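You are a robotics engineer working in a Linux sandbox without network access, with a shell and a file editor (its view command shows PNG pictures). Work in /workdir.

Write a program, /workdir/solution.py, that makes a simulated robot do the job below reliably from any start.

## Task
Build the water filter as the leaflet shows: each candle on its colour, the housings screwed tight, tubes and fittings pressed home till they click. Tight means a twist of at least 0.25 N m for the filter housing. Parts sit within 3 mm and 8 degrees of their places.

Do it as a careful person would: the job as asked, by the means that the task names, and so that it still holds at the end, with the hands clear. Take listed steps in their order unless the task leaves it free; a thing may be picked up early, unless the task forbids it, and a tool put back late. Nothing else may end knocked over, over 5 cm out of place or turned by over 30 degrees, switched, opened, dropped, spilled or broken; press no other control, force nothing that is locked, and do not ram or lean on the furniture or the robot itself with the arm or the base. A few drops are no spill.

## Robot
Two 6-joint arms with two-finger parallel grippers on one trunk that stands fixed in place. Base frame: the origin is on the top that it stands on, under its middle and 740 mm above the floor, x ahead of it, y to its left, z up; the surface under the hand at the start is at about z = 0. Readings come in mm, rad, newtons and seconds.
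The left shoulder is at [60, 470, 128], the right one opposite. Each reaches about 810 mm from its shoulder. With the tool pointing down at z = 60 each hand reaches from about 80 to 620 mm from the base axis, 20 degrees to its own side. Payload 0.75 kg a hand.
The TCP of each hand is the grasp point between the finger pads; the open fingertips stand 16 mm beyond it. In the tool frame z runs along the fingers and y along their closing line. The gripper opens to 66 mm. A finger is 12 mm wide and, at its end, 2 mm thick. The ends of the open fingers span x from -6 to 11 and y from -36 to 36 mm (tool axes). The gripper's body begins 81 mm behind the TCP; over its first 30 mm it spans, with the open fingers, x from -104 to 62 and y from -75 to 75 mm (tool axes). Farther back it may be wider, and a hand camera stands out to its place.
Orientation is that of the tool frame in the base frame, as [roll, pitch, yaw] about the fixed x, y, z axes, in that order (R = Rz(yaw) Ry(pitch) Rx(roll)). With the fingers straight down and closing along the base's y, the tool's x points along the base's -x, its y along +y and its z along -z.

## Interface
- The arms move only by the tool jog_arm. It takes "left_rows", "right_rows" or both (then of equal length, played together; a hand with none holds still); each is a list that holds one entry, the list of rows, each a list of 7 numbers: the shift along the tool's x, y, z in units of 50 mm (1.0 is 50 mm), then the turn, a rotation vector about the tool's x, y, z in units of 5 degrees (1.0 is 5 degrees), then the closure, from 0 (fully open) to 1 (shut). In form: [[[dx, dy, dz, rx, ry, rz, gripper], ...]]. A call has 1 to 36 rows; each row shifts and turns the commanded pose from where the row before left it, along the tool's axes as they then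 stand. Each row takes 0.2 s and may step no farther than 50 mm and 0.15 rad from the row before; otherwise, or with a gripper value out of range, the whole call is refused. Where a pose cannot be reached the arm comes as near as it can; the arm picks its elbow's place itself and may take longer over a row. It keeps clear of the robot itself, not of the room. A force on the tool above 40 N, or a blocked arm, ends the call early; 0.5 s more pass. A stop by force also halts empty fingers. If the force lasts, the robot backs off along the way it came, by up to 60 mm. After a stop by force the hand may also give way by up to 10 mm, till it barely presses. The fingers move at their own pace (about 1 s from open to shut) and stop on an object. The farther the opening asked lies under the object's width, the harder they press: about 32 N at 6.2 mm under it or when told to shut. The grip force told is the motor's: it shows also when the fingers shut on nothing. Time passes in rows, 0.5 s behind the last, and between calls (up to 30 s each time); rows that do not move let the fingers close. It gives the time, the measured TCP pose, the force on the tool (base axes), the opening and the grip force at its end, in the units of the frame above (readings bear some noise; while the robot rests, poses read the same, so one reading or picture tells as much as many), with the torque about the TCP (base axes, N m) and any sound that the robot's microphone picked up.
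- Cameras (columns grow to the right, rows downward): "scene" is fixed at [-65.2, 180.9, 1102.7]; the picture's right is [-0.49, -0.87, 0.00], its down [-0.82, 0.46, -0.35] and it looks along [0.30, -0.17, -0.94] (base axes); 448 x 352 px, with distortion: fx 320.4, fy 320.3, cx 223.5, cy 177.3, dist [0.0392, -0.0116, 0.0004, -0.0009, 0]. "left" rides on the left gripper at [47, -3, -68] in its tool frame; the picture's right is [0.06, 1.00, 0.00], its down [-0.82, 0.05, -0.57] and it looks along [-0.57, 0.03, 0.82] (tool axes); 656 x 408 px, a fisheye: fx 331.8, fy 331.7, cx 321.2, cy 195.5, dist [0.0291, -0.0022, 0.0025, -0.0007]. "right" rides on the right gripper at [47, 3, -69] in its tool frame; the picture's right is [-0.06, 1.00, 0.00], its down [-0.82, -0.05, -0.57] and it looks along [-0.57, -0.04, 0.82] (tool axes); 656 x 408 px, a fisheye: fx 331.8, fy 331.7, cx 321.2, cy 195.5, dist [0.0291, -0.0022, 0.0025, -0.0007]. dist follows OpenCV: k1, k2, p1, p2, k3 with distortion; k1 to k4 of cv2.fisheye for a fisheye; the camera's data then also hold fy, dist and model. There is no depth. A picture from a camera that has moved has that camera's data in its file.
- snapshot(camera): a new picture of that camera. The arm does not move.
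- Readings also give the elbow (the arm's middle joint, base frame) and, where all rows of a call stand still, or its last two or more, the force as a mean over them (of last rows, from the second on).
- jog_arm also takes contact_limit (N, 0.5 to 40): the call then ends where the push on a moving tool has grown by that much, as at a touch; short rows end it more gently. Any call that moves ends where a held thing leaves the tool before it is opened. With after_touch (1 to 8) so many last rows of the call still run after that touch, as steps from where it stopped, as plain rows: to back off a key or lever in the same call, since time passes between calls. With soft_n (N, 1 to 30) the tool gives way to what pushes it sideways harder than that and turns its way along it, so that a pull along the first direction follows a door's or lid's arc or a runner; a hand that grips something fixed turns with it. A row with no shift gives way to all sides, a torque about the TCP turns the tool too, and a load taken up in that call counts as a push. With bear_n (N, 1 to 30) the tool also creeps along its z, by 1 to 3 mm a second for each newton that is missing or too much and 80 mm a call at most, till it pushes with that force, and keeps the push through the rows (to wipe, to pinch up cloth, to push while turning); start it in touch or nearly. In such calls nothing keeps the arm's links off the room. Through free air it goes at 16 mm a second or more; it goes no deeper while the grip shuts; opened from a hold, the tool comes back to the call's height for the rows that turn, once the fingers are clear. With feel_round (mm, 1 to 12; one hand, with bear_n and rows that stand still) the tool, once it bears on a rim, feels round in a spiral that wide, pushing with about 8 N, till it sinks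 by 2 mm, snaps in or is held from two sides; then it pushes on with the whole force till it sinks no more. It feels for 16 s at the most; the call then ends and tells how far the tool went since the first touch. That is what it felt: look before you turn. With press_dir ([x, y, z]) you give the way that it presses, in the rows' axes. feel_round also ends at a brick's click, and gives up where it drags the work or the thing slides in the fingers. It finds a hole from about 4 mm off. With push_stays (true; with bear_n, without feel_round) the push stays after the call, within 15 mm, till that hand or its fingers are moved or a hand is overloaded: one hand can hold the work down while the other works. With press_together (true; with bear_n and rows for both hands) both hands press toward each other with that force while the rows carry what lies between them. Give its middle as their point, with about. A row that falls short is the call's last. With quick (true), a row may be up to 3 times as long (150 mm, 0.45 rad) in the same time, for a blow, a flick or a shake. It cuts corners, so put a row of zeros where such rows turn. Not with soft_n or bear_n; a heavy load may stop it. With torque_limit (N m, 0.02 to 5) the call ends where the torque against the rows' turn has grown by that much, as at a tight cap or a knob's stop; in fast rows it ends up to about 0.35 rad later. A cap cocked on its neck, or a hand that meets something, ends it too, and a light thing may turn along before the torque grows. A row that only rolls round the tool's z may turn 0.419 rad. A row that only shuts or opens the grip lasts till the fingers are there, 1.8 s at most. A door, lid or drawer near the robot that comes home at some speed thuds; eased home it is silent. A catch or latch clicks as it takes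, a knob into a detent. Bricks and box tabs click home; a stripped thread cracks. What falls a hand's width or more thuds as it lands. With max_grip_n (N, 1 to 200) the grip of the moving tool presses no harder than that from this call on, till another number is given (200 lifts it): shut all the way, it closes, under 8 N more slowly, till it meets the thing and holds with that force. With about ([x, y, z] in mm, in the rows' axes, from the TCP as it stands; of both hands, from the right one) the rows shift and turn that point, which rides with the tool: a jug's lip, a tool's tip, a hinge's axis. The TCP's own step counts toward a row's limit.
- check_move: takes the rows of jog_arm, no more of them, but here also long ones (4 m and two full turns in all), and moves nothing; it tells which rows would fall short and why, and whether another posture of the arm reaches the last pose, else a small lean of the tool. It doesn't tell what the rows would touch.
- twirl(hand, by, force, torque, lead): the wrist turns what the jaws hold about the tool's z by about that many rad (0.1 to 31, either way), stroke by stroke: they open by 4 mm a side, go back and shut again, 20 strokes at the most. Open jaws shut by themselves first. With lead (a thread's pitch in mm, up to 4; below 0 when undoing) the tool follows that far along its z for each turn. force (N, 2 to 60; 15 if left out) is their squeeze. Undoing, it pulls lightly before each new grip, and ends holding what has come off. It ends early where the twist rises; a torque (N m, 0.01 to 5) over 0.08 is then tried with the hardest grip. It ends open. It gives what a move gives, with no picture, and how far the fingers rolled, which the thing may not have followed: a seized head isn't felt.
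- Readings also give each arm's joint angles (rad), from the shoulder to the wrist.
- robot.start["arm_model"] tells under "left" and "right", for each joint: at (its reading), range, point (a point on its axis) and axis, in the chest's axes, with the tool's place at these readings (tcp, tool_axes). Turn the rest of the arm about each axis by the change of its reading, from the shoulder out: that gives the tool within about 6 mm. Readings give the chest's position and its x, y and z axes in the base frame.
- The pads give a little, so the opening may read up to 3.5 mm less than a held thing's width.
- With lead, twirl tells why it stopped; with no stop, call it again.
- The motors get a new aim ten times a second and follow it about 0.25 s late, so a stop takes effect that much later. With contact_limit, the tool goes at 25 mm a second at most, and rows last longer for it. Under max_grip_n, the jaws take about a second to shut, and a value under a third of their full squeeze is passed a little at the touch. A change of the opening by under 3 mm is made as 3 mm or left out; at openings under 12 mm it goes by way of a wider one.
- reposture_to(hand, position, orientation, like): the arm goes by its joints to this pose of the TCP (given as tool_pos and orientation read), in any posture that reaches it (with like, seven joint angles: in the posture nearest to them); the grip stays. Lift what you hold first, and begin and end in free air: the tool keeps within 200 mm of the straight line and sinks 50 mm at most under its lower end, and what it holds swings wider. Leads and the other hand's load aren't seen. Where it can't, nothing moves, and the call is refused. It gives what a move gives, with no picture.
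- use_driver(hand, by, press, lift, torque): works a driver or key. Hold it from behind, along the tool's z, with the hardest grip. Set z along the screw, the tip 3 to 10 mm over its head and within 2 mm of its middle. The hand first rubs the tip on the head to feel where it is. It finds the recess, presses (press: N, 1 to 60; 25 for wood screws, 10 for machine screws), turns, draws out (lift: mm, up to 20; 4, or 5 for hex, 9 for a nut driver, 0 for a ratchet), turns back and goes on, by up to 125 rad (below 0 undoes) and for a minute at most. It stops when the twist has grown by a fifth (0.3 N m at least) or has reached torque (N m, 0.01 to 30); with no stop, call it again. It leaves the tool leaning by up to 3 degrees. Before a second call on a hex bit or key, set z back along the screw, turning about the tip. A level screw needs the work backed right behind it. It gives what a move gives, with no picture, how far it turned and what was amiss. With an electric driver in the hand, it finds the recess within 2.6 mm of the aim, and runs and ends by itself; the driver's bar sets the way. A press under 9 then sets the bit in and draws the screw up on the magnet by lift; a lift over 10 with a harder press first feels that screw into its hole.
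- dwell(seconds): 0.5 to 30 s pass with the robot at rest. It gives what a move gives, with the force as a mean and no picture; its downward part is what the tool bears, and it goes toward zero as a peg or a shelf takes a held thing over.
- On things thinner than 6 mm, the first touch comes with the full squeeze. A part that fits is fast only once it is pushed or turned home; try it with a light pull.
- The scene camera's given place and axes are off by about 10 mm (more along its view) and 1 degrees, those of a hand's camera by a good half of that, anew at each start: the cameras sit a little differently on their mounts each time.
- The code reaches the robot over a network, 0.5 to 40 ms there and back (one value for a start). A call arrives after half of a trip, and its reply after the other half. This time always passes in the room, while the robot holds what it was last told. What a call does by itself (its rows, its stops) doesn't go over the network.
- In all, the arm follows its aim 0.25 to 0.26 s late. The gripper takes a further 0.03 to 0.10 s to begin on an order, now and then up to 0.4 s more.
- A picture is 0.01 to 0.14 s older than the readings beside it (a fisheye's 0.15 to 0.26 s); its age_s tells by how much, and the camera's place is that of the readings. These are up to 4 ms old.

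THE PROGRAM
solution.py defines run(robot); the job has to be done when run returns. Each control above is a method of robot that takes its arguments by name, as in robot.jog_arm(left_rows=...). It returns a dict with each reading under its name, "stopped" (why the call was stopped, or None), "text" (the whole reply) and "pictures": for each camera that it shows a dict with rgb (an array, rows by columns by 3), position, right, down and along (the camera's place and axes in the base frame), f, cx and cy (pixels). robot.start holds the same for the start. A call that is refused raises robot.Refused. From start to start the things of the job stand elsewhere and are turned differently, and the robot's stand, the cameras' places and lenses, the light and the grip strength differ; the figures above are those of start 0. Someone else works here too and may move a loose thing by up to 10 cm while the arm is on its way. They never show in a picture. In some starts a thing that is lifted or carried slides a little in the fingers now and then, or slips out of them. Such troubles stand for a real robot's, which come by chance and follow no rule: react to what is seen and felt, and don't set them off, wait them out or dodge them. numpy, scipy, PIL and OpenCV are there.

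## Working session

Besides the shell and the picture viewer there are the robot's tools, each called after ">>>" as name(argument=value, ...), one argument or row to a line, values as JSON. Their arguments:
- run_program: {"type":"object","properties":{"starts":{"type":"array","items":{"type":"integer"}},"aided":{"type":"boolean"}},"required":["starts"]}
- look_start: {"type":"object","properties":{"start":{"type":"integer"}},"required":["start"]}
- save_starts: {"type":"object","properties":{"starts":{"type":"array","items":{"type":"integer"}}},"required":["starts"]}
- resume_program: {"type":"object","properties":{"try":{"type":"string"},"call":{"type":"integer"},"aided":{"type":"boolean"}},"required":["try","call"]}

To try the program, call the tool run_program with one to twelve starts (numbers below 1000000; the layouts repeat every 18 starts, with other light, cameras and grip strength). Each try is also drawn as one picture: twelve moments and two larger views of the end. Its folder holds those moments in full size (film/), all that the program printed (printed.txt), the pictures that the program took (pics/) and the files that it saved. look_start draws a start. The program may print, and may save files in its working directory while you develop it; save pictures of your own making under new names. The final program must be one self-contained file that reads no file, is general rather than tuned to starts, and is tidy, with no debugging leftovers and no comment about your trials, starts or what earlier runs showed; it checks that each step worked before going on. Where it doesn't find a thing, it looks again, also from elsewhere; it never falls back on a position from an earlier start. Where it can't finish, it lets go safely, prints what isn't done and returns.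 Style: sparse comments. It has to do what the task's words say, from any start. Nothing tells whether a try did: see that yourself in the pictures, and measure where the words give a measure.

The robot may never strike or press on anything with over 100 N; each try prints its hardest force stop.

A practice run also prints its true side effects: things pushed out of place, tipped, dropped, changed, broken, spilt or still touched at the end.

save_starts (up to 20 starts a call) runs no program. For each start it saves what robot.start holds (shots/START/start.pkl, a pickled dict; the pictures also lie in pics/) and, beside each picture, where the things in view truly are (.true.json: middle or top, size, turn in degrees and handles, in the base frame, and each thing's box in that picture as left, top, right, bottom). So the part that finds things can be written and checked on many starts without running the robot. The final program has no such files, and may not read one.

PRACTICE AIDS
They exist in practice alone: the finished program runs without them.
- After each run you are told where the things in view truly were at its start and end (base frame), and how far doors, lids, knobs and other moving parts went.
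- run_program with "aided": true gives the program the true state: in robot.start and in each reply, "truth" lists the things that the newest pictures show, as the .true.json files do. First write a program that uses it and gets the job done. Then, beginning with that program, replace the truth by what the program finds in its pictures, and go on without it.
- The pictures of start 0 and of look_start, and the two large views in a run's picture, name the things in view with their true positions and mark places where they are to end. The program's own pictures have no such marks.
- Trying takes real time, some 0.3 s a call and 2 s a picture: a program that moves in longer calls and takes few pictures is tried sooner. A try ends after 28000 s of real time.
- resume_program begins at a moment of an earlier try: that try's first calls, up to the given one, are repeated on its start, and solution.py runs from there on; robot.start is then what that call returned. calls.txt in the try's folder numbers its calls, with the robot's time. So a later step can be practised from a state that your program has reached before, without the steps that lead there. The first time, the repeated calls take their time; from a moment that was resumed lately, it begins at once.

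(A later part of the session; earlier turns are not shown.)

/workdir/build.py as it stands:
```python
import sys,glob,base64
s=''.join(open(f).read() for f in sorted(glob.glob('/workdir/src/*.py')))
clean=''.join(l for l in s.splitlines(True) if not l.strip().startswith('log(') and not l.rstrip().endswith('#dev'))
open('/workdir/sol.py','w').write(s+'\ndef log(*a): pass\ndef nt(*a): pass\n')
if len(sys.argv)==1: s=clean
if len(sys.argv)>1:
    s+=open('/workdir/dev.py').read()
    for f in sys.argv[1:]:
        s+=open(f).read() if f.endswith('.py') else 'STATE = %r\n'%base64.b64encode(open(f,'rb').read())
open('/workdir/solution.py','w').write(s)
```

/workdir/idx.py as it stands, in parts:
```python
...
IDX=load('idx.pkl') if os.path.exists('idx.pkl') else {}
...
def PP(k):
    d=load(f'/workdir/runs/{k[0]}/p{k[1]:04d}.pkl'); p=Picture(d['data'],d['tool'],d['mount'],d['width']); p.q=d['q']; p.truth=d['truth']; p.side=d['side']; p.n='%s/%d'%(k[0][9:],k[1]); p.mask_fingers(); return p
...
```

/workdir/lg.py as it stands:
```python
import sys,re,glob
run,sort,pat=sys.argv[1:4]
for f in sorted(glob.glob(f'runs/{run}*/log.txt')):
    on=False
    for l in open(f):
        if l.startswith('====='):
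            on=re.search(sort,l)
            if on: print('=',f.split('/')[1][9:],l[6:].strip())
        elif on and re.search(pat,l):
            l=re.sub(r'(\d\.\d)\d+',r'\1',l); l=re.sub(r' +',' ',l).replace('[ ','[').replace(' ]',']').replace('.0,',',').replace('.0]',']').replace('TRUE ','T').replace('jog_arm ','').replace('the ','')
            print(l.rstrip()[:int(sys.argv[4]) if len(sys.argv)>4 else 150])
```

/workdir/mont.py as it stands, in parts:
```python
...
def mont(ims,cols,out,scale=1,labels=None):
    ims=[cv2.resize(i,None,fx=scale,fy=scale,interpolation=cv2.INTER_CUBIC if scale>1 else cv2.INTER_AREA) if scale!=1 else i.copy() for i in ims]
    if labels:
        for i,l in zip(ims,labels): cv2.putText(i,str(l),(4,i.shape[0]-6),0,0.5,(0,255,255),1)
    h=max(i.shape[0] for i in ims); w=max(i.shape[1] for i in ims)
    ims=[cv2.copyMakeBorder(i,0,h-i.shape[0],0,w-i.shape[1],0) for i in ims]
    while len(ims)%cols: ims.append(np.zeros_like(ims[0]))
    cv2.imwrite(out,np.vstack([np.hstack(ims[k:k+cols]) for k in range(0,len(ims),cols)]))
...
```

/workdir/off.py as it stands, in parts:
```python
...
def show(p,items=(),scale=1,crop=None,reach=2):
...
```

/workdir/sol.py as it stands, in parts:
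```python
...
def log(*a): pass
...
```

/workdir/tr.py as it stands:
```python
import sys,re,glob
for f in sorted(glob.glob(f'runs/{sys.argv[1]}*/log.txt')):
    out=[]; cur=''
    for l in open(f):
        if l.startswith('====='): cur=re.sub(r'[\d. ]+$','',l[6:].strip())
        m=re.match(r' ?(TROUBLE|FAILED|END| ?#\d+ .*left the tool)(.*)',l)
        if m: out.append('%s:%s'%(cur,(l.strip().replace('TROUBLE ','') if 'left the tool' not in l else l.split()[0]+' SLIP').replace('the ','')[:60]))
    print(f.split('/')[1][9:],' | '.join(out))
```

```bash
cd /workdir && cat dry.py smoke.py; ls runs | tail -30; ls runs/027_start25 | head -30; python3 tr.py '027_start[12]'
```

```text
import sys,time
from off import *
import sol
def drive(a,goals,*x,**k): a.q=goals[-1]; a.width=66*(1-a.closure)
Arm.drive=drive; Arm.may_go=lambda a,T:True
def dry(f,only=None):
    J=job(f); R=J.room; out=[]; sol.log=lambda *a: out.append('tight%d@%s'%(a[1],sys._getframe(2).f_code.co_name) if 'tight' in a[0] else '' if '==' in a[0] else ' '.join(map(lambda v:v if isinstance(v,str) else '%.0f'%v,a))); R.leaflet=(R.leaflet[0]@shift(y=R.leaflet[1]-214),214)
    R.parts[-1].T=R.parts[-1].T@shift(3)
    for a in (J.right,J.left): a.q=a.joints_for(hand_at([280,np.sign(a.points[0,1])*400,260])); a.closure=0
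    def grasp(a,part,place,look=False):
        J.chosen=None; e,G,part.place=J.plan(a,part,place); ch=J.chosen
        if e>12 or part.sort in only[:2]: out.append('%s %s %s'%(part.sort,round(e) if e<1e9 else 'inf',ch and (ch[0][0],)+ch[1:5]+ch[6:]))
        if G is None: raise Trouble('noplan')
        J.use(a); a.closure=0
        if look:
            T=vantage(R,a,part.T[:2,3])
            if T is None: out.append('NOVANTAGE')
            else: travel(R,a,T)
        h=HOLDS[part.sort]; a.closure=1-h.opening/66; travel(R,a,part.T@G@shift(z=-50)); part.hold=inv(G); J.loads[a]=part
        a.closure=1-h.width/66; a.move(part.T@G)
    J.grasp=grasp
    def grip(a,w): a.closure=1-w/66; a.width=w
    Arm.grip=grip; Arm.look=lambda a:None; R.confirm=lambda p,s: out.append('see tilt%.0f gap%.0f'%(tilt_of(J.left.tool@DOWN),R.gaps(apply(s.T,HOOK),R.posts(s)).min()))
    def put(a,part):
        travel(R,a,shift(z=SOCKETS[part.sort].entry+18)@R.head@part.place@inv(part.hold),part)
        a.move(R.head@part.place@inv(part.hold)@shift(z=-80 if part.sort=='spout' else -40)); part.T=R.head@part.place; part.hold=J.loads[a]=None
    for name,place in STEPS:
        part=next(p for p in R.parts if p.name==name and not p.done)
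        try:
            if only and part.sort not in only: raise Trouble('')
            if part.T is None: raise Trouble('unknown')
            if name=='elbow': J.fetch_spout()
            a=J.choose_arm(part,place)
            if part.hold is None: grasp(a,part,place,name!='spout'); a.move(shift(z=HOLDS[part.sort].draw+15)@a.tool)
            put(a,part)
        except Trouble as t:
            if str(t): out.append('!! %s %s'%(name,t))
        part.T=R.head@place; part.hold=None; part.fitted=part.done=True
        for a in J.loads:
            if J.loads[a] is part: J.loads[a]=None
    print(f.split('/')[1][9:],'|'.join(out).replace(', ',',').replace("'",''),flush=True)
if __name__=='__main__':
    from multiprocessing import Pool
    from functools import partial
    Pool(2).map(partial(dry,only=sys.argv[1:]),sorted(glob.glob('runs/02[14]_*/s0061.pkl')),1)
import sys,random,collections
from off import *
import sol
random.seed(int(sys.argv[1])); BAD=float(sys.argv[2])
J=job('runs/024_start8/s0061.pkl'); R=J.room; calls=collections.Counter()
class Pic:
    n=0; camera=np.eye(4)
    def behind(s,p): return s
def jog(a,rows,**o):
    T=a.chain(a.q)[0]; J.robot.n+=1
    for r in rows:
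        assert np.linalg.norm(r[:3])<=1 and (np.linalg.norm(r[3:6])*5<=8.6 or abs(r[5])*5<24) and 0<=r[6]<=1,r
        T=T@from_vec(np.array(r[:6])*spread(50,5))
    q=a.solve(T,getattr(a,'want',a.q)); a.q=a.want=q
    p=J.loads[a]; a.width=max(66*(1-rows[-1][6]),HOLDS[p.sort].width if p else 53 if sys._getframe(2).f_code.co_name=='screw' else 0)
    a.force=np.zeros(3); a.torque=np.array([0,0,random.random()]); a.reply={'stopped':'x' if 'torque_limit' in o and random.random()<.5 else None,a.side+'_finger_force':0}
    if sys._getframe(1).f_code.co_name=='bear' and random.random()<.15: a.heard+='snap'
    return a.reply
dr=Arm.drive
def drive(a,goals,*x,**k): a.want=goals[-1]; a.slack=0*a.slack; return dr(a,goals,*x,**k)
sol.PLAY=0*sol.PLAY
Arm.jog=jog; Arm.drive=drive; Arm.look=lambda a:Pic(); Arm.may_go=lambda a,T:True
def refine(p,m,T,*a,**k):
    f=sys._getframe(1).f_code.co_name; calls[f]+=1; m(np.array([60.,20,150]))
    if f=='inspect' and random.random()<.4: T=T@shift(z=5)@turn('x',10)
    return Fit(T,10 if random.random()<BAD else 100,120)
sol.refine=refine; R.update=lambda p:[q for q in R.parts if random.random()>BAD]
sol.log=lambda *a: print(*a,end=' | ') if 'TROUBLE' in a[0] or '===' in a[0] else None
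for a in (J.right,J.left): a.q=a.joints_for(hand_at([280,np.sign(a.points[0,1])*400,260])); a.heard=''
J.prepare=lambda:None; J.robot.Refused=KeyboardInterrupt; sol.Job=lambda r:J
for name,place in STEPS[:int(sys.argv[3])]:
    p=next(p for p in R.parts if p.name==name and not p.done); p.done=p.fitted=True; p.place=place; p.T=R.head@place
del sol.STEPS[:int(sys.argv[3])]
sol.dg=dg; sol.run(J.robot); print(calls)
024_start0
024_start1
024_start10
024_start11
024_start13
024_start14
024_start2
024_start4
024_start6
024_start7
024_start8
024_start9
025_start21
025_start23
025_start24
025_start26
025_start27
025_start28
027_start15
027_start16
027_start17
027_start18
027_start19
027_start20
027_start22
027_start25
027_start29
027_start30
027_start32
027_start36
calls.txt
film
film.png
log.txt
p0004.pkl
p0007.pkl
p0010.pkl
p0013.pkl
p0016.pkl
p0019.pkl
p0022.pkl
p0025.pkl
p0028.pkl
p0031.pkl
p0034.pkl
p0037.pkl
p0041.pkl
p0044.pkl
p0047.pkl
p0050.pkl
p0053.pkl
p0056.pkl
p0059.pkl
p0064.pkl
p0067.pkl
p0070.pkl
p0077.pkl
p0094.pkl
p0097.pkl
p0107.pkl
15 elbow:958 hand does not get to elbow | elbow:972 hand does not get to elbow | elbow:987 hand does not get to elbow | elbow:FAILED install ('elbow',) elbow could not be fitted | spout:1044 spout is not where it was | spout:1058 spout is not in fingers | spout:1071 spout is not where it was | spout:FAILED install ('spout',) spout could not be fitted | knob:END 1110 1392.1
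16 fetch spout:819 a pose is out of reach | spout:949 spout is not where it was | spout:961 spout is not where it was | spout:973 spout is not where it was | spout:FAILED install ('spout',) spout could not be fitted | knob:END 1014 1320.4
17 bung:342 bung is not where it was | bung:354 bung is not where it was | bung:366 bung is not where it was | bung:378 bung is not where it was | bung:FAILED install ('bung',) bung could not be fitted | housing:419 housing is not where it was | housing:440 head is not where it was | housing:448 head is not where it was | housing:456 head is not where it was | housing:FAILED install ('housing',) housing could not be fitted | tube:700 head is not where it was | tube:709 head is not where it was | tube:718 head is not where it was | tube:727 head is not where it was | tube:FAILED install ('tube',) tube could not be fitted | fetch spout:810 there is no clear way for right arm | spout:919 spout does not go in | spout:989 a pose is out of reach | spout:FAILED install ('spout',) Traceback (most recent call last): | knob:END 1030 1463.9
18 housing:623 housing does not come tight | housing:723 housing does not come tight | housing:832 housing does not come tight | housing:938 housing does not come tight | housing:FAILED install ('housing',) housing could not be fitted | knob:1248 knob is not where it was | knob:END 1294 2299.8
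19 tube:733 tube is not in fingers | tube:758 tube is not where it was | tube:776 tube is not where it was | tube:788 tube is not where it was | tube:FAILED install ('tube',) tube could not be fitted | knob:END 1014 1291.4
20 knob:END 977 1229.1
22 ring:118 right arm met something on its way | ring:165 no ring is found | ring:195 no ring is found | ring:225 no ring is found | ring:FAILED install ('ring',) ring could not be fitted | knob:END 1101 1352.9
25 spout:990 spout is not where it was | spout:1002 spout is not where it was | spout:1014 spout is not where it was | spout:FAILED install ('spout',) spout could not be fitted | knob:END 1062 1313.9
29 spout:942 spout is not where it was | spout:954 spout is not where it was | spout:968 spout is not in fingers | spout:FAILED install ('spout',) spout could not be fitted | knob:END 1008 1352.0
```

```bash
cd /workdir && export OMP_NUM_THREADS=1 && python3 build.py exp.py && python3 idx.py; python3 lg.py 027_start22 ring '.' 140 | head -60
```

```text
3383
= 22 ring 61 72.3
 plan ('right', 0, 45, 0, 0, (3.7, 26.1), 0, 1.4)
 track 67 [0.4 -0.9 1.4 0.1 -0.1 0.] 101 105
 track 70 [-0.2 -0.4 0.1 0.0 0.0 0.] 85 86
 at [-0.5 0.2 0.0 -0.3 0.2 0.1]
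 width 3.5 13.3
 hand 77 [-0.1 -0.5 -0.1 -2.1 -0.2 0.7] 63 65
 head [0.3 0.1 0.0 -0.1 -0.1 -0] 71 103
 hook 78 [0.4 3.3 19.1 -7.6 0. -0.1] [0.0 -1. 0.] [-4.9 -9.8 0.1]
 hook 80 [-0.7 2.6 12.9 -7.7 -0.2 0] [0.0 -1. 0.] [-3.7 -8.8 -1.1]
 hook 82 [-0.2 -0.8 12.3 -8.5 -0.2 -0.2] [0.0 -1. 0.] [-2.5 -2.3 1.4]
 head [0.5 -0.1 -0.1 -0.0 -0.1 0] 115 132
 AFTER ring 87 [-0.2 -0.0 8.9 -9.0 6.8 -0] 84 90 T[303, -83] z[31, 51] tilt 11 yaw -43.0
 head [0.6 0.0 -0.0 -0.0 -0.0 -0] 110 137
 nudge [0.9 0.3 7.1 -0.0 0.0 0.2] [1.3 1.7 7.3] T[302, -83] z[31, 50] tilt 11 yaw -43.0
 nudge [1.1 -0.2 7.3 0.0 -0.5 -0.4] [1.6 4. 11.4] T[303, -83] z[32, 49] tilt 12 yaw -43.0
 nudge [1.9 -0.5 10.6 0.2 -0.5 -0.1] [-5.1 -3.2 18.9] T[302, -84] z[30, 34] tilt 0 yaw -43.0
 head [0.7 0.1 -0.1 -0.0 -0.0 -0.1] 134 158
 AFTER ring 100 [-0.9 -0.5 0.1 0.5 -0.6 -0.] 55 68 T[302, -84] z[30, 34] tilt 0 yaw -43.0
STATE 101
= 22 ring 101 116.1
 plan ('right', 0, 45, 0, 0, (3.7, 26.1), 0, 1.4)
 track 107 [0.2 -0.9 1.4 0.1 -0.1 0.] 92 100
 track 110 [0.2 -0.5 0.2 -0.0 -0.0 0.] 87 87
 at [-0.1 0.1 0.1 0.1 0.2 -0.1]
 width 3.5 13.6
 #118 t=136 stopped in row 4 (right hand): held thing left tool []
 TROUBLE 118 right arm met something on its way
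 confirm 123 [-4.2 -3.7 -0.3 0.1 -0.1 -0] 5 120
 not seen 123 [331.5 -442.3]
 confirm 126 [0. 0. 0. 0. 0. 0.] 0 120
 not seen 126 [251.5 -442.3]
 confirm 129 [0. 0. 0. 0. 0. 0.] 0 70
 not seen 129 [411.5 -442.3]
 confirm 132 [-5.8 3.9 -0.2 0.0 -0.1 -0.] 5 89
 not seen 132 [331.5 -362.3]
 confirm 135 [-6.2 -6.4 -0.4 0.1 -0.2 0] 5 89
 not seen 135 [331.5 -522.3]
 not seen 138 [430 -380]
 not seen 141 [230 -380]
 not seen 144 [430 -540]
 not seen 147 [230 -540]
 not seen 150 [430 -180]
 not seen 153 [230 -180]
 not seen 156 [430 20]
 not seen 159 [230 20]
 not seen 162 [430 160]
 not seen 165 [230 160]
 TROUBLE 165 no ring is found
 not seen 168 [430 -180]
 not seen 171 [230 -180]
 not seen 174 [430 -380]
 not seen 177 [230 -380]
 not seen 180 [430 20]
 not seen 183 [230 20]
 not seen 186 [430 -540]
 not seen 189 [230 -540]
 not seen 192 [430 160]
 not seen 195 [230 160]
 TROUBLE 195 no ring is found
```

```bash
cd /workdir && python3 lg.py 027_start17 'bung|slide' '.' 130 | sed -n 1,75p
```

```text
= 17 slide 294
 #298 t=325 check_move ['every row is in reach']
 #299 t=325 check_move ['every row is in reach']
 efforts {0: np.float64(11.1)}
= 17 bung 299 325.1
 #303 t=335 check_move ['every row is in reach']
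 #304 t=335 check_move ['every row is in reach']
 plan ('right', 60, 135, -15, 0, (3.7, 0), 3, 9.2)
 track 307 [2.0 -2.7 0.0 0. 0. 0.] 43 70
 track 310 [0.1 -0.1 0.0 0.0 -0. 0.] 35 70
 at [-0. 0.0 -0.5 -0.0 -0.1 -0]
 width 22.1 33.0
 hand 317 [-0.5 -0.0 0.1 0.0 0.0 0.] 30 43
 head [0.3 -0.2 -0.6 -0.0 -0.0 0.] 91 106
 over 318 [-0.0 0.1 12.0 -0.1 -0.3 0.2] T[302, -98] z[123, 141] tilt 1 yaw 4.0
 in [0.7 0.5 8.4 0.0 -0.4 0.1] [0.4 1.4 3.7]
 borne [0.6 0.9 6.2 0.0 -0.4 -0] [-1.6 -2.7 5.7]
 hand 322 [0.1 -0.1 -0.2 0.0 0.0 0.] 27 44
 seen [0.6 0.8 6.5 0.0 -0.4 -0] T[301, -97] z[117, 135] tilt 1 yaw 4.0
 down [0.4 -0.3 2.8 -0.2 -0.1 -0.3] [-1.9 -0.6 13.8]
 press 12 [0.4 -0.0 2.7 -0.1 -0.1 -0.3] [-0.3 2.9 12.1] T[302, -98] z[114, 131] tilt 1 yaw 4.0
 press 16 [0.5 -0.2 2.2 0.0 -0.2 -0.4] [-1.3 -1.1 16.4] T[302, -98] z[113, 130] tilt 1 yaw 4.0
 press 20 [0.4 -0.0 0.5 0.3 -0.2 -0.5] [1.7 1.1 16.3] T[302, -98] z[111, 129] tilt 1 yaw 4.0
 head [0.5 0.2 -0.9 0.0 -0.0 0] 145 168
 AFTER bung 332 [0.0 -0.0 0.4 0.2 -0.0 -0.3] 64 70 T[302, -98] z[111, 129] tilt 1 yaw 4.0
STATE 333
= 17 bung 333 372.1
 plan ('right', 60, 45, -15, 0, (3.7, 0), 0.8, 7.0)
 track 339 [-0.6 -0.3 -0.1 0. -0. 0.] 59 70
 track 342 [-0.1 -0.6 -0.0 0. -0. -0.] 8 70
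 TROUBLE 342 bung is not where it was
 plan ('right', 60, 45, -15, 0, (3.7, 0), 0.8, 7.0)
 track 351 [-0.4 -0.7 -0. 0. -0. -0.] 59 70
 track 354 [-0.1 -0.1 -0.0 0.0 -0.0 -0.] 11 70
 TROUBLE 354 bung is not where it was
 plan ('right', 60, 45, -15, 0, (3.7, 0), 0.8, 7.0)
 track 363 [-0.5 -0.4 -0.1 0. -0. -0.] 62 70
 track 366 [-0.0 -0.4 -0.0 -0. 0. 0.] 8 70
 TROUBLE 366 bung is not where it was
 plan ('right', 60, 45, -15, 0, (3.7, 0), 0.8, 7.0)
 track 375 [-1.1 -0.7 0.1 -0. 0. 0.] 61 70
 track 378 [0.1 -0.4 0.0 0. 0. 0.] 8 70
 TROUBLE 378 bung is not where it was
FAILED install ('bung',) bung could not be fitted
STATE 383
= 17 bung 383 432.9
 plan ('right', 60, 30, 0, 0, (3.7, 0), 1, 5.6)
 track 389 [-0.4 -0.3 0.3 0. 0.0 -0.] 50 70
 track 392 [-0.0 -0.1 -0. 0.0 0. -0.] 27 70
 at [-1.1 -0.3 -0.3 -0.6 0.0 -0.1]
 width 22.1 32.7
 hand 399 [-2.4 -0.0 2.0 0.0 -0.3 -0] 31 44
 head [1.1 0.4 0.3 -0.0 -0.0 -0] 70 90
 over 400 [-0.1 -0.0 12.1 0.0 -0.3 -0] T[308, -278] z[126, 143] tilt 1 yaw -100.0
 in [-1.5 -0.0 5.6 0.3 -0.0 0.4] [-0.1 1.5 2.6]
 hand 403 [-0.4 -0.0 0.6 0. 0.6 0] 34 45
 seen [-1.4 0.0 4.9 -0.1 0.2 0.4] T[306, -278] z[119, 136] tilt 1 yaw -99.0
 down [0.6 0.3 3. 0.0 0.1 -0] [1.1 2.2 6.8]
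 press 12 [1.0 0.8 1.7 0. 0.1 -0.2] [-0.3 0.4 6.8] T[309, -278] z[115, 133] tilt 1 yaw -100.0
 press 16 [0.4 0.9 -0.7 -0.0 0.2 -0.2] [3.5 2.1 10.4] T[309, -278] z[113, 131] tilt 1 yaw -100.0
 head [0.7 0.2 0.1 -0. -0.0 0] 89 118
 AFTER bung 412 [-0.2 0.7 1.5 5.0 -1.3 0.4] 68 70 T[309, -278] z[113, 131] tilt 1 yaw -100.0
STATE 413
```

```bash
cd /workdir && export OMP_NUM_THREADS=1 && cat > t1.py <<'E'
from idx import *
ims=[]
for k in [('027_start22',110),('027_start22',123),('027_start17',339),('027_start17',342),('027_start17',419),('027_start17',440)]:
    ims.append(show(PP(k)))
mont(ims,2,'v/a.png')
for k in [('027_start22',110),('027_start22',123)]:
    print([ (t['name'],t['centre'],t['foot_top_z'],t['tilt']) for t in IDX[k]['truth'] if 'ring' in t['name']])
E
python3 t1.py; sed -n 111,119p runs/027_start22/calls.txt | cut -c1-400
```

```text
[('sealing ring', [239.0, -450.0, 18.0], [16.0, 20.0], 0), ('sealing ring', [326.0, -461.0, 18.0], [16.0, 20.0], 0), ('sealing ring', [302.0, -84.0, 32.0], [30.0, 34.0], 0)]
[('sealing ring', [238.0, -450.0, 18.0], [16.0, 20.0], 0), ('sealing ring', [329.0, -447.0, 17.0], [0.0, 35.0], 31), ('sealing ring', [302.0, -84.0, 32.0], [30.0, 34.0], 0)]
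111 127.8 s jog_arm
112 128.6 s jog_arm
113 129.4 s jog_arm
114 130.2 s jog_arm
115 130.9 s jog_arm
116 132.6 s jog_arm
117 133.9 s jog_arm
118 135.8 s jog_arm
119 136.9 s jog_arm
```

View /workdir/v/a.png

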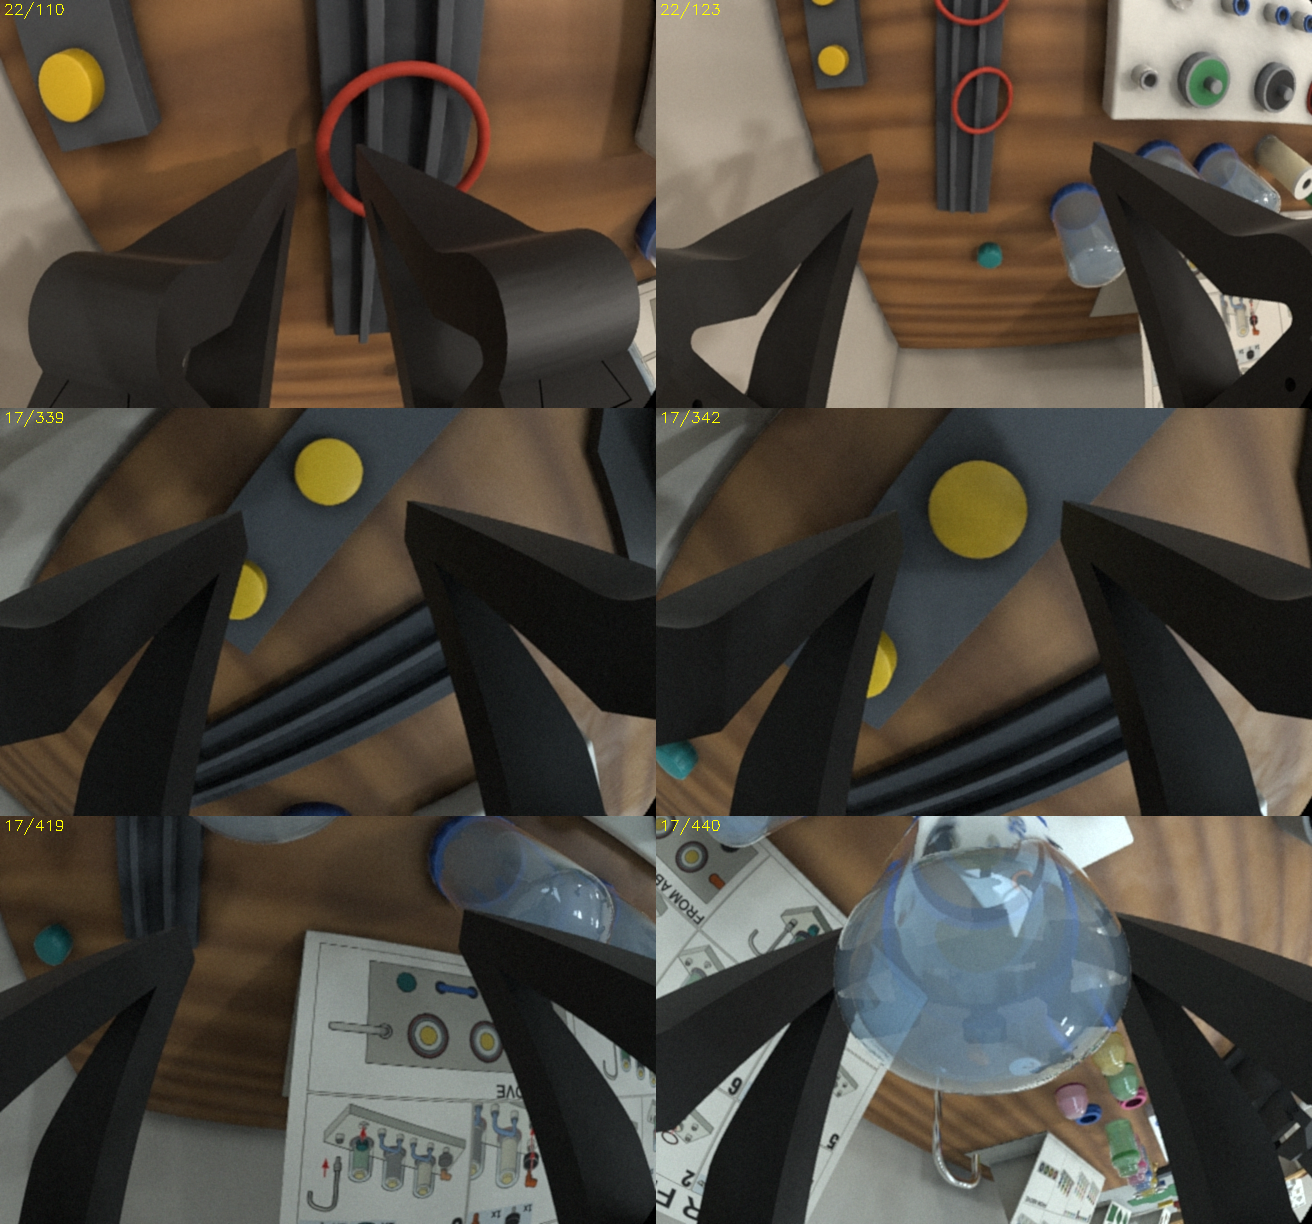

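```bash
cd /workdir && python3 lg.py 027_start17 'housing|tube' ' head|track|TROUBLE|plan|hand ' 110 | sed -n '1,22p;38,60p'; python3 lg.py 027_start19 'tube' '.' 130 | sed -n 1,24p
```

```text
= 17 housing 413 467.2
 plan ('right', 15, 60, 8, 0, (1, 0), 0, 0.1)
 track 419 [2.0 8.7 -0.0 -0.0 -0. 0.] 15 85
 TROUBLE 419 housing is not where it was
 plan ('right', 15, 60, 8, 0, (1, 0), 0, 0.1)
 track 428 [0.2 -0.2 0.6 0.0 0.1 0.] 61 78
 track 431 [-0.2 -0.4 -0.0 0.0 0.2 -0.] 60 80
 hand 440 [-1.0 -0.1 -0.1 -0. -0.0 0] 45 62
 head [0. -0.4 -0.0 -0. -0. 0] 4 12
 TROUBLE 440 head is not where it was
 head again 444 [2.2 0.3 0.1 -0.0 -0.0 -0.6] 24 358
 hand 448 [-0.0 0.0 -0.0 -0.0 0.1 0] 44 61
 head [-0.7 -1.1 0.1 0. 0.0 -0.2] 7 12
 TROUBLE 448 head is not where it was
 head again 452 [-0.5 -0.0 -0.1 0.0 -0.0 0.5] 28 358
 hand 456 [-0.0 -0. 0.0 -0.0 0.0 0] 38 61
 head [0. -0.2 -0.0 -0. -0. 0] 6 12
 TROUBLE 456 head is not where it was
= 17 housing 466 553.4
 head again 469 [0.1 -0.2 -0.5 0.0 -0.0 0.3] 204 520
 plan ('right', 45, 45, 0, 0, (1, 0), 0, 0.1)
 track 475 [0.6 0.3 -0.8 -0.0 0.0 0.] 68 86
= 17 tube 640 840.1
 plan ('right', 90, 90, 30, -10, (3.7, 0), 4.9, 3.0)
 track 646 [1.7 1.8 -0.0 -0.0 -0.1 0.7] 85 90
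 track 649 [0.3 0.0 -0.3 0.0 -0.1 0.1] 74 87
 hand 658 [-0.6 0.0 0.3 -0.0 -0.5 -0.3] 71 83
 head [0.8 -1.1 1.1 0.0 0.1 0.2] 76 138
 hand 672 [-1.1 -0.1 0.3 -0.1 0.2 0.1] 49 78
= 17 tube 680 885.4
 plan ('right', 90, 90, 20, -10, (3.7, 0), 5.4, 1.2)
 track 686 [1.4 0.6 -0.0 0.0 -0. 0.3] 86 91
 track 689 [0.6 0.1 -0.4 0. -0.1 0] 63 92
 hand 700 [-0.1 -0.0 1.1 0.0 -1.6 -0.2] 65 81
 head [-0.1 -0.3 -0.0 0.0 0.0 0.2] 27 128
 TROUBLE 700 head is not where it was
 head again 705 [-6.6 -1.0 0.9 -0.1 0.0 3.6] 149 432
 hand 709 [0.6 -0.0 -0.3 0.1 -0.9 0.3] 62 77
 head [3.8 3.4 0.2 0.0 0.0 0.2] 32 125
 TROUBLE 709 head is not where it was
 head again 714 [-0.4 0.1 0.4 -0.1 0.0 0.3] 138 429
 hand 718 [0.2 -0.0 -0.1 0.1 -0.2 0.1] 63 77
 head [4.9 4.1 -0.3 -0.0 -0.0 -0.4] 31 124
 TROUBLE 718 head is not where it was
 head again 723 [0.4 -0.1 0.2 -0.1 0.0 -0.3] 133 427
= 19 tube 685 845.7
 plan ('right', 90, 90, 20, -10, (3.7, 0), 2, 1.7)
 track 691 [0.5 -0.0 -0.3 -0.0 0.1 -0] 113 120
 track 694 [0.5 0.2 -0.7 0.0 -0.0 -0] 92 120
 at [0.3 -0.6 0.1 0.1 0.0 -0]
 width 8.0 32.7
 hand 701 [-0.0 0.0 1.8 -0.1 1.5 -0.4] 68 113
 head [1.0 -2.5 1.0 -0.1 -0.0 0] 95 154
 over 709 [0.0 -1.1 20.4 -0.2 0.0 -0.1] T[225, -223] z[50, 106] tilt 5 yaw -86.0
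 in [0.5 2.3 17.4 0.4 -0.1 0.1] [1. -1.1 7.3]
 in [5.4 3.1 16.2 1.0 -1.1 0] [1.5 -0.1 12.3]
 borne [5.6 3.0 16.2 1.0 -1.2 0] [-0.3 -1.8 9.1]
 borne [5.4 3.1 16.2 1.0 -1.1 0] [-1. -0.7 11.6]
 #715 t=894 ['right tool went since first touch: [0.6, -0.4, -3.3]']
 felt [7.2 2.9 13.0 1.0 -2.2 -0.1] [2. -4.2 11.]
 hand 717 [-3.1 0.0 -2.6 -0.0 7.0 0.1] 40 110
 seen [6.2 -1.1 16.7 -5.7 -2.0 -1.7] T[226, -221] z[47, 103] tilt 13 yaw -87.0
 hand 721 [-0.5 -0.0 -0.3 -0.0 -0.7 -0.1] 56 111
 head [0.3 -0.3 1.0 -0.0 0.0 -0.3] 98 165
 over 726 [0.1 0.3 21.9 0.2 -0.0 0.4] T[224, -222] z[48, 110] tilt 10 yaw -86.0
 in [1.1 4.1 18.3 0.7 -0.0 -0.4] [1.9 0.5 8.1]
 borne [1.2 4.6 18.1 0.8 -0.0 -0.3] [0.4 0.7 7.3]
 borne [0.9 5.0 18. 0.8 -0.1 -0.5] [3. 3.3 10.2]
 #731 t=923 ['right tool went since first touch: [0.7, 0.7, -8.6]']
```

```bash
cd /workdir && python3 lg.py 027_start18 'housing' '.' 170 | awk '/^=/{n++} n==2' | sed -n 8,50p; python3 lg.py 027_start15 'elbow' '.' 150 | sed -n 1,42p
```

```text
 head [0.1 -0.5 -0.1 -0. -0.0 0.2] 66 70
 hand 517 [0.2 -0.2 -0.3 -0.1 0.0 0] 78 91
 head [0.2 0.1 0.2 -0.0 -0.0 0] 67 74
 over 522 [0.3 0.2 14.7 -0.3 0.0 0] [2.5 1.5 -2.9]
 in [2.4 5.1 10.4 1.0 -0.3 -0.3] [3.9 4.4 7.3]
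 turn 529 137 [0.7 -0.0 -0.0 0.8 0.4 136.6] [-3.1 -6. -1.] [0.0 -0.0 0] T[315, -172] z[51, 152] tilt 1 yaw 134.0
 turn 534 273 [0.3 0.1 -2.3 0.0 -0.3 136] [1.4 1.3 -0.3] [-0.1 0.0 0.1] T[313, -171] z[34, 136] tilt 1 yaw -3.0
 turn 541 410 [-1.0 0.3 -0.4 0.3 0.2 137.3] [1.4 -0.2 -0.3] [0.0 0.1 0] T[312, -170] z[34, 135] tilt 1 yaw -140.0
 turn 546 547 [-1.2 -0.6 -0.6 -0.3 0.3 135.9] [-2.2 -0.3 2.7] [0.0 -0.0 0.2] T[312, -169] z[34, 135] tilt 1 yaw 83.0
 turn 552 684 [-0.7 0.2 0.1 0.5 -0.5 137.2] [4.4 4.4 1.3] [-0.2 0.1 0.1] T[311, -170] z[34, 135] tilt 1 yaw -54.0
 turn 558 821 [-1.1 -1.5 0.4 0.5 0.3 137.3] [-0.7 -1. 1.9] [0.0 -0.1 0.1] T[312, -169] z[34, 135] tilt 1 yaw 169.0
 turn 565 957 [1.6 -2.0 -2.3 -0.9 0.0 136.9] [1. -3.1 1.1] [-0.2 0.0 0.1] T[313, -170] z[34, 135] tilt 1 yaw 32.0
 turn 571 1093 [1.5 -1.0 -2.2 -0.5 -0.1 136.6] [0.1 0.3 -0.4] [-0.1 -0.1 0.2] T[312, -170] z[34, 135] tilt 1 yaw -105.0
 turn 577 1230 [0.1 0.7 0.8 -0.4 -0.1 136.6] [1.3 1.2 0.8] [0.2 -0.0 0.1] T[311, -170] z[34, 134] tilt 0 yaw 118.0
 turn 582 1367 [1.1 -0.4 -1.8 0.8 -0.0 136.9] [-0.9 -2.1 1.] [-0.3 0.1 0.1] T[312, -170] z[34, 135] tilt 1 yaw -19.0
 turn 590 1504 [-1.2 -1.0 -0.1 0.1 0.6 136.3] [-3.6 -5.7 0.9] [0.1 -0.1 0] T[311, -169] z[34, 136] tilt 2 yaw -156.0
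 turn 596 1640 [0.4 -1.0 -2.7 0.7 0.2 136.1] [-0.3 1. 3.4] [-0.2 0.1 0.2] T[313, -170] z[34, 135] tilt 1 yaw 68.0
 turn 602 1777 [0.6 1.0 -0.2 1.1 -0.7 135.9] [-0.4 -2. 0.] [0.1 -0.0 0.1] T[312, -171] z[34, 135] tilt 1 yaw -68.0
 turn 609 1913 [-1.1 0.9 1.3 -0.0 0.2 136.5] [-1.7 0.5 1.] [0.1 0.0 0.2] T[311, -170] z[34, 135] tilt 1 yaw 156.0
 turn 616 2050 [0.3 -0.0 -2.6 -0.3 0.0 136.5] [2.3 2.6 0.1] [-0.1 -0.1 0.1] T[311, -170] z[34, 135] tilt 0 yaw 20.0
 turn 622 2186 [-1.2 0.0 0.9 -0.3 0.3 135.9] [3.3 1.6 4.9] [0.0 0.1 0.2] T[311, -169] z[34, 135] tilt 1 yaw -116.0
 TROUBLE 623 housing does not come tight
 turn 631 137 [-1.2 -0.2 0.4 -0.5 -0.1 136.7] [-0.1 0.5 4.8] [0.1 0.0 0.3] T[311, -170] z[34, 134] tilt 0 yaw 106.0
 turn 636 274 [-0.3 0.8 1.0 0.5 -0.2 137.1] [3.2 2. -0.6] [0.0 0.1 0.1] T[311, -171] z[34, 135] tilt 1 yaw -31.0
 turn 641 412 [-0.5 -1.0 -0.1 0.7 0.4 137.3] [-0.3 -0.2 3.1] [-0.1 0. 0.1] T[312, -170] z[34, 134] tilt 0 yaw -168.0
 turn 646 548 [-1.3 -0.0 -0.9 0.5 -0.3 135.5] [-1.3 -3.6 0.4] [-0.0 -0.1 0] T[311, -169] z[35, 136] tilt 1 yaw 55.0
 turn 653 685 [-0.6 -0.4 0.6 0.5 0.3 136.9] [-5.2 -7.3 -0.6] [0.0 -0.1 0.1] T[311, -169] z[34, 134] tilt 0 yaw -82.0
 turn 659 822 [-0.1 0.0 0.0 -0.4 -0.1 136.8] [4.2 3.9 5.3] [-0.3 0.1 0.2] T[312, -170] z[34, 134] tilt 0 yaw 141.0
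 turn 665 958 [-1.3 0. 0.7 0.3 -0.3 136.5] [-1.2 -2.8 6.2] [0.0 0.0 0.3] T[311, -169] z[34, 134] tilt 0 yaw 4.0
 turn 670 1095 [0.1 -0.9 0.4 -0.7 0.0 137] [0.7 1.6 1.7] [-0.2 0.1 0.1] T[313, -170] z[35, 136] tilt 1 yaw -133.0
 turn 678 1232 [-1.5 -1.3 -0.3 0.6 0.1 136.2] [4.5 4.6 3.3] [-0.1 0.0 0.1] T[311, -169] z[34, 135] tilt 1 yaw 91.0
 turn 685 1369 [-1.0 -1.1 -1.4 -0.4 0.1 136.9] [-2.4 -2.9 2.5] [-0.0 0.0 0.2] T[312, -169] z[34, 135] tilt 1 yaw -46.0
 turn 692 1505 [-1.0 -0.6 -1. 0.5 0.7 136.6] [-2.1 -4.6 -0.7] [0.1 -0.0 0] T[312, -170] z[34, 135] tilt 1 yaw 177.0
 turn 698 1642 [1.4 -1.8 -2.5 -0.5 -0.2 136.1] [-3.6 -5.1 1.] [-0.1 -0.0 0.2] T[313, -170] z[34, 135] tilt 1 yaw 40.0
 turn 703 1778 [-1.8 2.1 1.8 0.5 -0.5 136.] [1.3 2.1 -2.3] [0.2 -0.3 0.1] T[310, -170] z[34, 136] tilt 2 yaw -96.0
 turn 709 1915 [-1.2 1.8 2.1 0.2 -0.2 135.4] [2.4 2. 0.5] [0.1 -0.1 0.1] T[311, -170] z[34, 135] tilt 1 yaw 128.0
 turn 715 2051 [-0.1 0.2 0.3 -1.3 0.0 136.5] [4.4 6. -0.9] [0.1 -0.0 0.1] T[311, -170] z[34, 134] tilt 0 yaw -9.0
 turn 722 2188 [-0.8 0.7 0.5 0.7 -0.1 136.6] [2.8 3. -0.3] [0.0 -0.0 0] T[312, -170] z[34, 135] tilt 0 yaw -145.0
 TROUBLE 723 housing does not come tight
 turn 732 137 [0.5 0.9 1.0 0.8 -0.3 136.5] [2.7 1.8 1.3] [-0.3 0.1 0.1] T[311, -171] z[34, 135] tilt 1 yaw 78.0
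 turn 739 273 [-1.9 1.0 -0.4 0.0 -0.2 136.2] [6.4 7.6 -0.5] [0.2 0. 0.1] T[311, -170] z[34, 135] tilt 1 yaw -59.0
 turn 746 410 [-1.4 0.9 2.1 -0.6 -0.1 136.6] [3. 4.8 -0.1] [0.2 -0.0 0.1] T[311, -170] z[34, 135] tilt 1 yaw 164.0
 turn 751 547 [1.1 -0.4 -0.2 0.9 -0.1 136.6] [1.1 -2.9 0.4] [-0.2 0.0 0.2] T[312, -171] z[34, 135] tilt 1 yaw 27.0
= 15 elbow 864 1066.3
 plan ('left', -90, 270, 20, 0, (3.7, 0), 0.5, 1.2)
 track 870 [1.8 1.1 0.1 -0.1 -0.0 -2.6] 77 118
 track 873 [0.0 -1.3 -0.5 0.0 0.0 -1.8] 68 119
 at [0.0 0.5 0.1 0.1 -0.0 0.6]
 width 14.7 30.1
 hand 881 [-0.0 0.1 -2.6 0.0 -9.6 0.1] 51 85
 head [1.3 -0.6 0.6 -0.3 0.0 0.3] 104 129
 over 889 [1.9 -1.7 21.3 0.1 -0.7 0.1] T[302, -33] z[49, 91] tilt 2 yaw -85.0
 in [1.6 -2.7 19.7 -0.5 -0. 0.3] [5.9 -9.9 6.]
 borne [4.4 -8.9 19.4 -2.3 -0.7 0.1] [2.2 -6.1 5.4]
 borne [5.5 -10.4 15.4 -2.5 -0.8 0.2] [-2. 1.4 2.]
 #894 t=1114 ['left tool went since first touch: [-0.9, -5.2, -1.5]']
 felt [2.6 -16.7 0.0 -3.9 -0.8 1.2] [4.8 -10.9 10.9]
 hand 896 [-0.4 -0.1 -1.7 -0.0 4.2 -0.1] 63 82
 seen [2.4 -14.4 1.7 0.2 -0.8 1.4] T[303, -45] z[30, 72] tilt 2 yaw -84.0
 hand 900 [0.1 0.3 -0.3 0.0 0.1 0.3] 43 82
 head [0.1 3.3 -0.4 -0.0 0.0 0.3] 27 30
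 over 908 [1.8 0.7 21.2 -0.1 -0.7 -0.1] T[300, -30] z[44, 92] tilt 16 yaw -85.0
 in [0.0 -2.7 22.8 -1.0 -0.0 -0.2] [-5.8 10.5 -1.]
 borne [-1.7 6.5 17.4 1.3 1.1 -0.2] [-2.3 3.5 4.8]
 borne [-1.7 13.8 12.8 3.0 1.3 -0.3] [0.4 3.4 12.5]
 hand 913 [1.2 0.0 0.3 -0.0 -1.9 -0.2] 43 86
 seen [-1.6 14.5 11.6 1.2 1.5 -0.1] T[296, -22] z[35, 86] tilt 39 yaw -82.0
 hand 917 [0.9 -0.0 -0.5 0. -1.7 0] 35 87
 head [1.1 4.1 -0.4 -0.0 0.1 0.7] 28 39
 over 925 [-0.4 2.8 21.5 0.8 -0.4 -0.2] T[298, -34] z[45, 96] tilt 43 yaw -82.0
 in [1.9 0.1 17.1 -0.5 0.0 0.3] [0.9 -4.1 2.2]
 in [1.2 0.4 12.3 0.0 -0.3 -0.1] [-0.4 4.6 1.4]
 hand 929 [-1.1 -0.0 1.6 -0.0 -1.1 -0.1] 44 86
 seen [0.9 -1.5 10.6 -1. -0.4 -0.2] T[299, -36] z[36, 86] tilt 43 yaw -83.0
 down [0.5 -1.1 5.5 -0.3 -0.1 0.1] [-6. 12. -1.2]
 down [-1.5 -0.4 2.0 -0. 0.3 0.1] [-2.9 5.8 2.8]
 press 12 [-1.7 -0.4 1.9 0.1 0.3 0.1] [0.7 -0.7 7.] T[297, -36] z[27, 78] tilt 43 yaw -81.0
 press 16 [-1.7 -0.4 1.8 0.1 0.3 0] [-1. 2.6 14.7] T[297, -36] z[27, 78] tilt 43 yaw -82.0
 press 20 [-1.7 -0.4 1.8 0.1 0.2 0] [3.9 -8.7 20.4] T[297, -36] z[27, 78] tilt 43 yaw -82.0
 press 24 [-1.3 -0.7 1.0 0.0 0.1 0.1] [1. 3.1 24.6] T[297, -36] z[27, 78] tilt 43 yaw -81.0
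 press 28 [-1.2 -0.9 -0.1 -0.0 -0.0 0] [-2. 4.2 22.3] T[297, -36] z[27, 78] tilt 42 yaw -81.0
 press 31 [-1.6 -0.5 -0.7 0.1 -0.0 -0.2] [5.5 -13.3 30.4] T[297, -36] z[27, 78] tilt 42 yaw -82.0
 press 34 [-0.7 -0.8 -2.9 0.1 -0.2 -0.2] [-0.6 1.4 35.9] T[297, -36] z[26, 78] tilt 42 yaw -77.0
 press 36 [-0.8 -0.8 -2.9 0.1 -0.2 -0.2] [3. -5.3 36.4] T[297, -36] z[26, 78] tilt 42 yaw -77.0
 head [-0.2 2.8 -0.2 0.0 0.1 0.2] 136 219
```

```bash
cd /workdir && cat > ent.py <<'E'
import sys,re,glob
import numpy as np
def nums(s): return [float(x) for x in re.findall(r'-?\d+\.?\d*',s)]
for f in sorted(glob.glob(f'runs/{sys.argv[1]}*/log.txt')):
    on=False; out=''
    for l in open(f):
        if l.startswith('====='):
            on=re.search(sys.argv[2],l) and 'drop' not in l and 'fetch' not in l
            if on: out+='\n%s %s:'%(f.split('/')[1][9:],l[6:].split()[0][:5])
        elif on:
            w=l.split()[0] if l.split() else ''
            if w=='over': v=nums(l); out+=' |o(%.1f %.1f)'%(v[1],v[2])
            elif w in('in','borne','felt','down'): v=nums(l); out+=' %s%.0f/%.0fN'%(w[0],v[2],v[8])+('(%.0f,%.0f)'%(v[0],v[1]) if np.hypot(v[0],v[1])>3 else '')
            elif w=='press' and 'snap' in l: v=nums(l); out+=' S%.0f'%v[9]
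            elif w=='TROUBLE': out+=' TR'
    print(out,end='')
E
python3 ent.py '027_start[12]' 'tube'; python3 ent.py '027_start[12]' 'gauge|elbow';  python3 ent.py '027_start[12]' 'knob'
```

```text
15 tube: |o(-0.8 -1.8) i15/4N i11/4N d4/5N d3/2N S4 S16
15 tube: |o(0.4 -0.1) i15/4N i11/4N d4/5N d2/3N S10 S15
16 tube: |o(-1.1 0.7) i15/4N i11/4N d4/5N d2/4N S3 S12 S16
16 tube: |o(-0.4 1.3) i18/1N b24/0N(3,-16) b17/2N(1,-12) f-3/5N S3 S13 S21
17 tube: |o(0.0 1.4) i17/8N i15/14N(5,2) b15/6N(5,2) b10/3N d0/8N S11 S13
17 tube: TR TR TR TR
18 tube: |o(0.1 0.5) i17/4N i11/4N d4/3N d1/3N S13 S16
18 tube: |o(-0.2 -0.0) i15/3N i12/3N d5/4N d2/4N S12 S16
19 tube: |o(0.0 -1.1) i17/7N i16/12N(5,3) b16/9N(6,3) b16/12N(5,3) f13/11N(7,3) |o(0.2 0.4) i18/8N(1,4) b18/7N(1,5) b18/10N(1,5) f8/13N(6,8) TR TR TR TR
19 tube: |o(0.1 0.8) i17/4N i11/4N d4/3N S9 S16
20 tube: |o(0.2 -0.0) i15/4N i13/3N d6/4N d1/5N S12 S16
20 tube: |o(-0.1 -0.1) i16/3N i10/3N d3/4N S9 S17
22 tube: |o(-0.4 0.8) i15/4N i12/4N d5/3N d1/4N S8 S17
22 tube: |o(0.1 0.4) i14/4N d8/1N d1/4N S10 S12 S15
25 tube: |o(-0.2 0.3) i16/6N i11/5N d5/4N d1/3N S8 S17
25 tube: |o(0.5 0.0) i17/4N i11/4N d2/4N S12 S16
29 tube: |o(0.3 -0.3) i15/3N i12/4N d6/4N d1/4N S11
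29 tube: |o(-0.2 -0.4) i16/4N i11/3N d4/3N S14
15 gauge: |o(1.2 0.4) i18/2N b13/2N d2/4N S18
15 elbow: |o(1.9 -1.8) i20/6N(2,-3) b19/5N(4,-9) b15/2N(6,-10) f0/11N(3,-17) |o(1.9 0.8) i23/-1N b17/5N(-2,7) b13/12N(-2,14) |o(-0.5 2.9) i17/2N i12/1N d6/-1N d2/3N TR TR TR
16 gauge: |o(1.7 -0.3) i19/3N b12/2N d1/4N S19
16 elbow: |o(0.0 0.1) i18/4N b15/4N(0,-3) b8/5N d7/11N S28
17 gauge: |o(0.0 -0.3) i17/-1N i16/4N b11/5N(-2,3) d6/8N(-1,4) d2/16N S12 S15 S18
17 elbow: |o(-0.1 0.5) i17/2N i13/4N d5/-1N d2/9N S17
18 gauge: |o(0.7 1.2) i19/3N b16/5N b8/4N d1/5N S15 S18
18 elbow: |o(-2.1 -1.4) i20/1N(3,-4) b20/0N(8,-12) b11/2N(8,-8) |o(0.4 -0.2) i12/2N d6/1N d3/4N S23
19 gauge: |o(1.1 0.8) i22/4N b16/5N b9/3N d1/7N S14 S21
19 elbow: |o(-0.2 -0.2) i20/5N(3,-3) b20/2N(5,-8) b20/14N(5,-8) f0/6N(8,-14) |o(-0.8 0.1) i17/3N(0,-4) i15/4N b9/4N d2/6N S22
20 gauge: |o(0.9 -0.4) i18/8N(3,-3) b18/4N(3,-5) b18/10N(3,-5) f2/2N S22
20 elbow: |o(0.2 -0.2) i20/10N(2,-2) b20/8N(4,-7) b20/4N(5,-9) f17/11N(6,-9) |o(-0.5 -0.6) i16/4N i12/0N d5/1N d3/3N S21
22 gauge: |o(0.8 0.2) i16/7N i11/3N d4/3N S23
22 elbow: |o(1.3 0.4) i19/5N b20/0N(4,-12) b12/4N(3,-10) |o(-1.5 0.6) i20/6N(2,-3) b20/10N(2,-3) b20/12N(2,-3) f18/8N(6,-12) |o(1.3 -0.9) i19/5N b18/4N b10/4N d2/8N S27
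25 gauge: |o(-0.1 0.1) i18/3N b10/3N d2/7N(-1,3) S17
25 elbow: |o(-1.5 1.5) i19/5N b21/1N(5,-9) b20/12N(6,-10) f-1/12N(11,-17) |o(-0.8 0.6) i18/1N b10/2N d3/3N S21
29 gauge: |o(-0.8 0.1) i19/1N b18/8N b18/13N f17/8N(-1,-7) |o(-0.5 0.3) i22/4N b16/5N b8/1N d1/5N S18
29 elbow: |o(0.3 -0.0) i18/5N b10/4N d3/10N S19
15 knob: |o(0.2 0.2) i7/4N i2/4N S14
16 knob: |o(-0.3 0.4) i6/3N d1/3N S16
17 knob: |o(-0.4 0.1) i6/3N d2/5N S21
18 knob: TR |o(0.3 0.0) i6/3N d2/4N S19
19 knob: |o(0.1 -0.7) i11/21N b11/4N b8/4N f1/-1N S10 S15 S15
20 knob: |o(-0.2 -0.2) i12/18N b9/2N b6/2N d1/10N S19
22 knob: |o(0.9 -0.8) i6/2N d4/3N S21
25 knob: |o(-0.3 -0.2) i10/18N b9/6N b8/4N f-1/1N S8 S14 S20
29 knob: |o(-0.1 -0.2) i6/4N d2/5N S16
```

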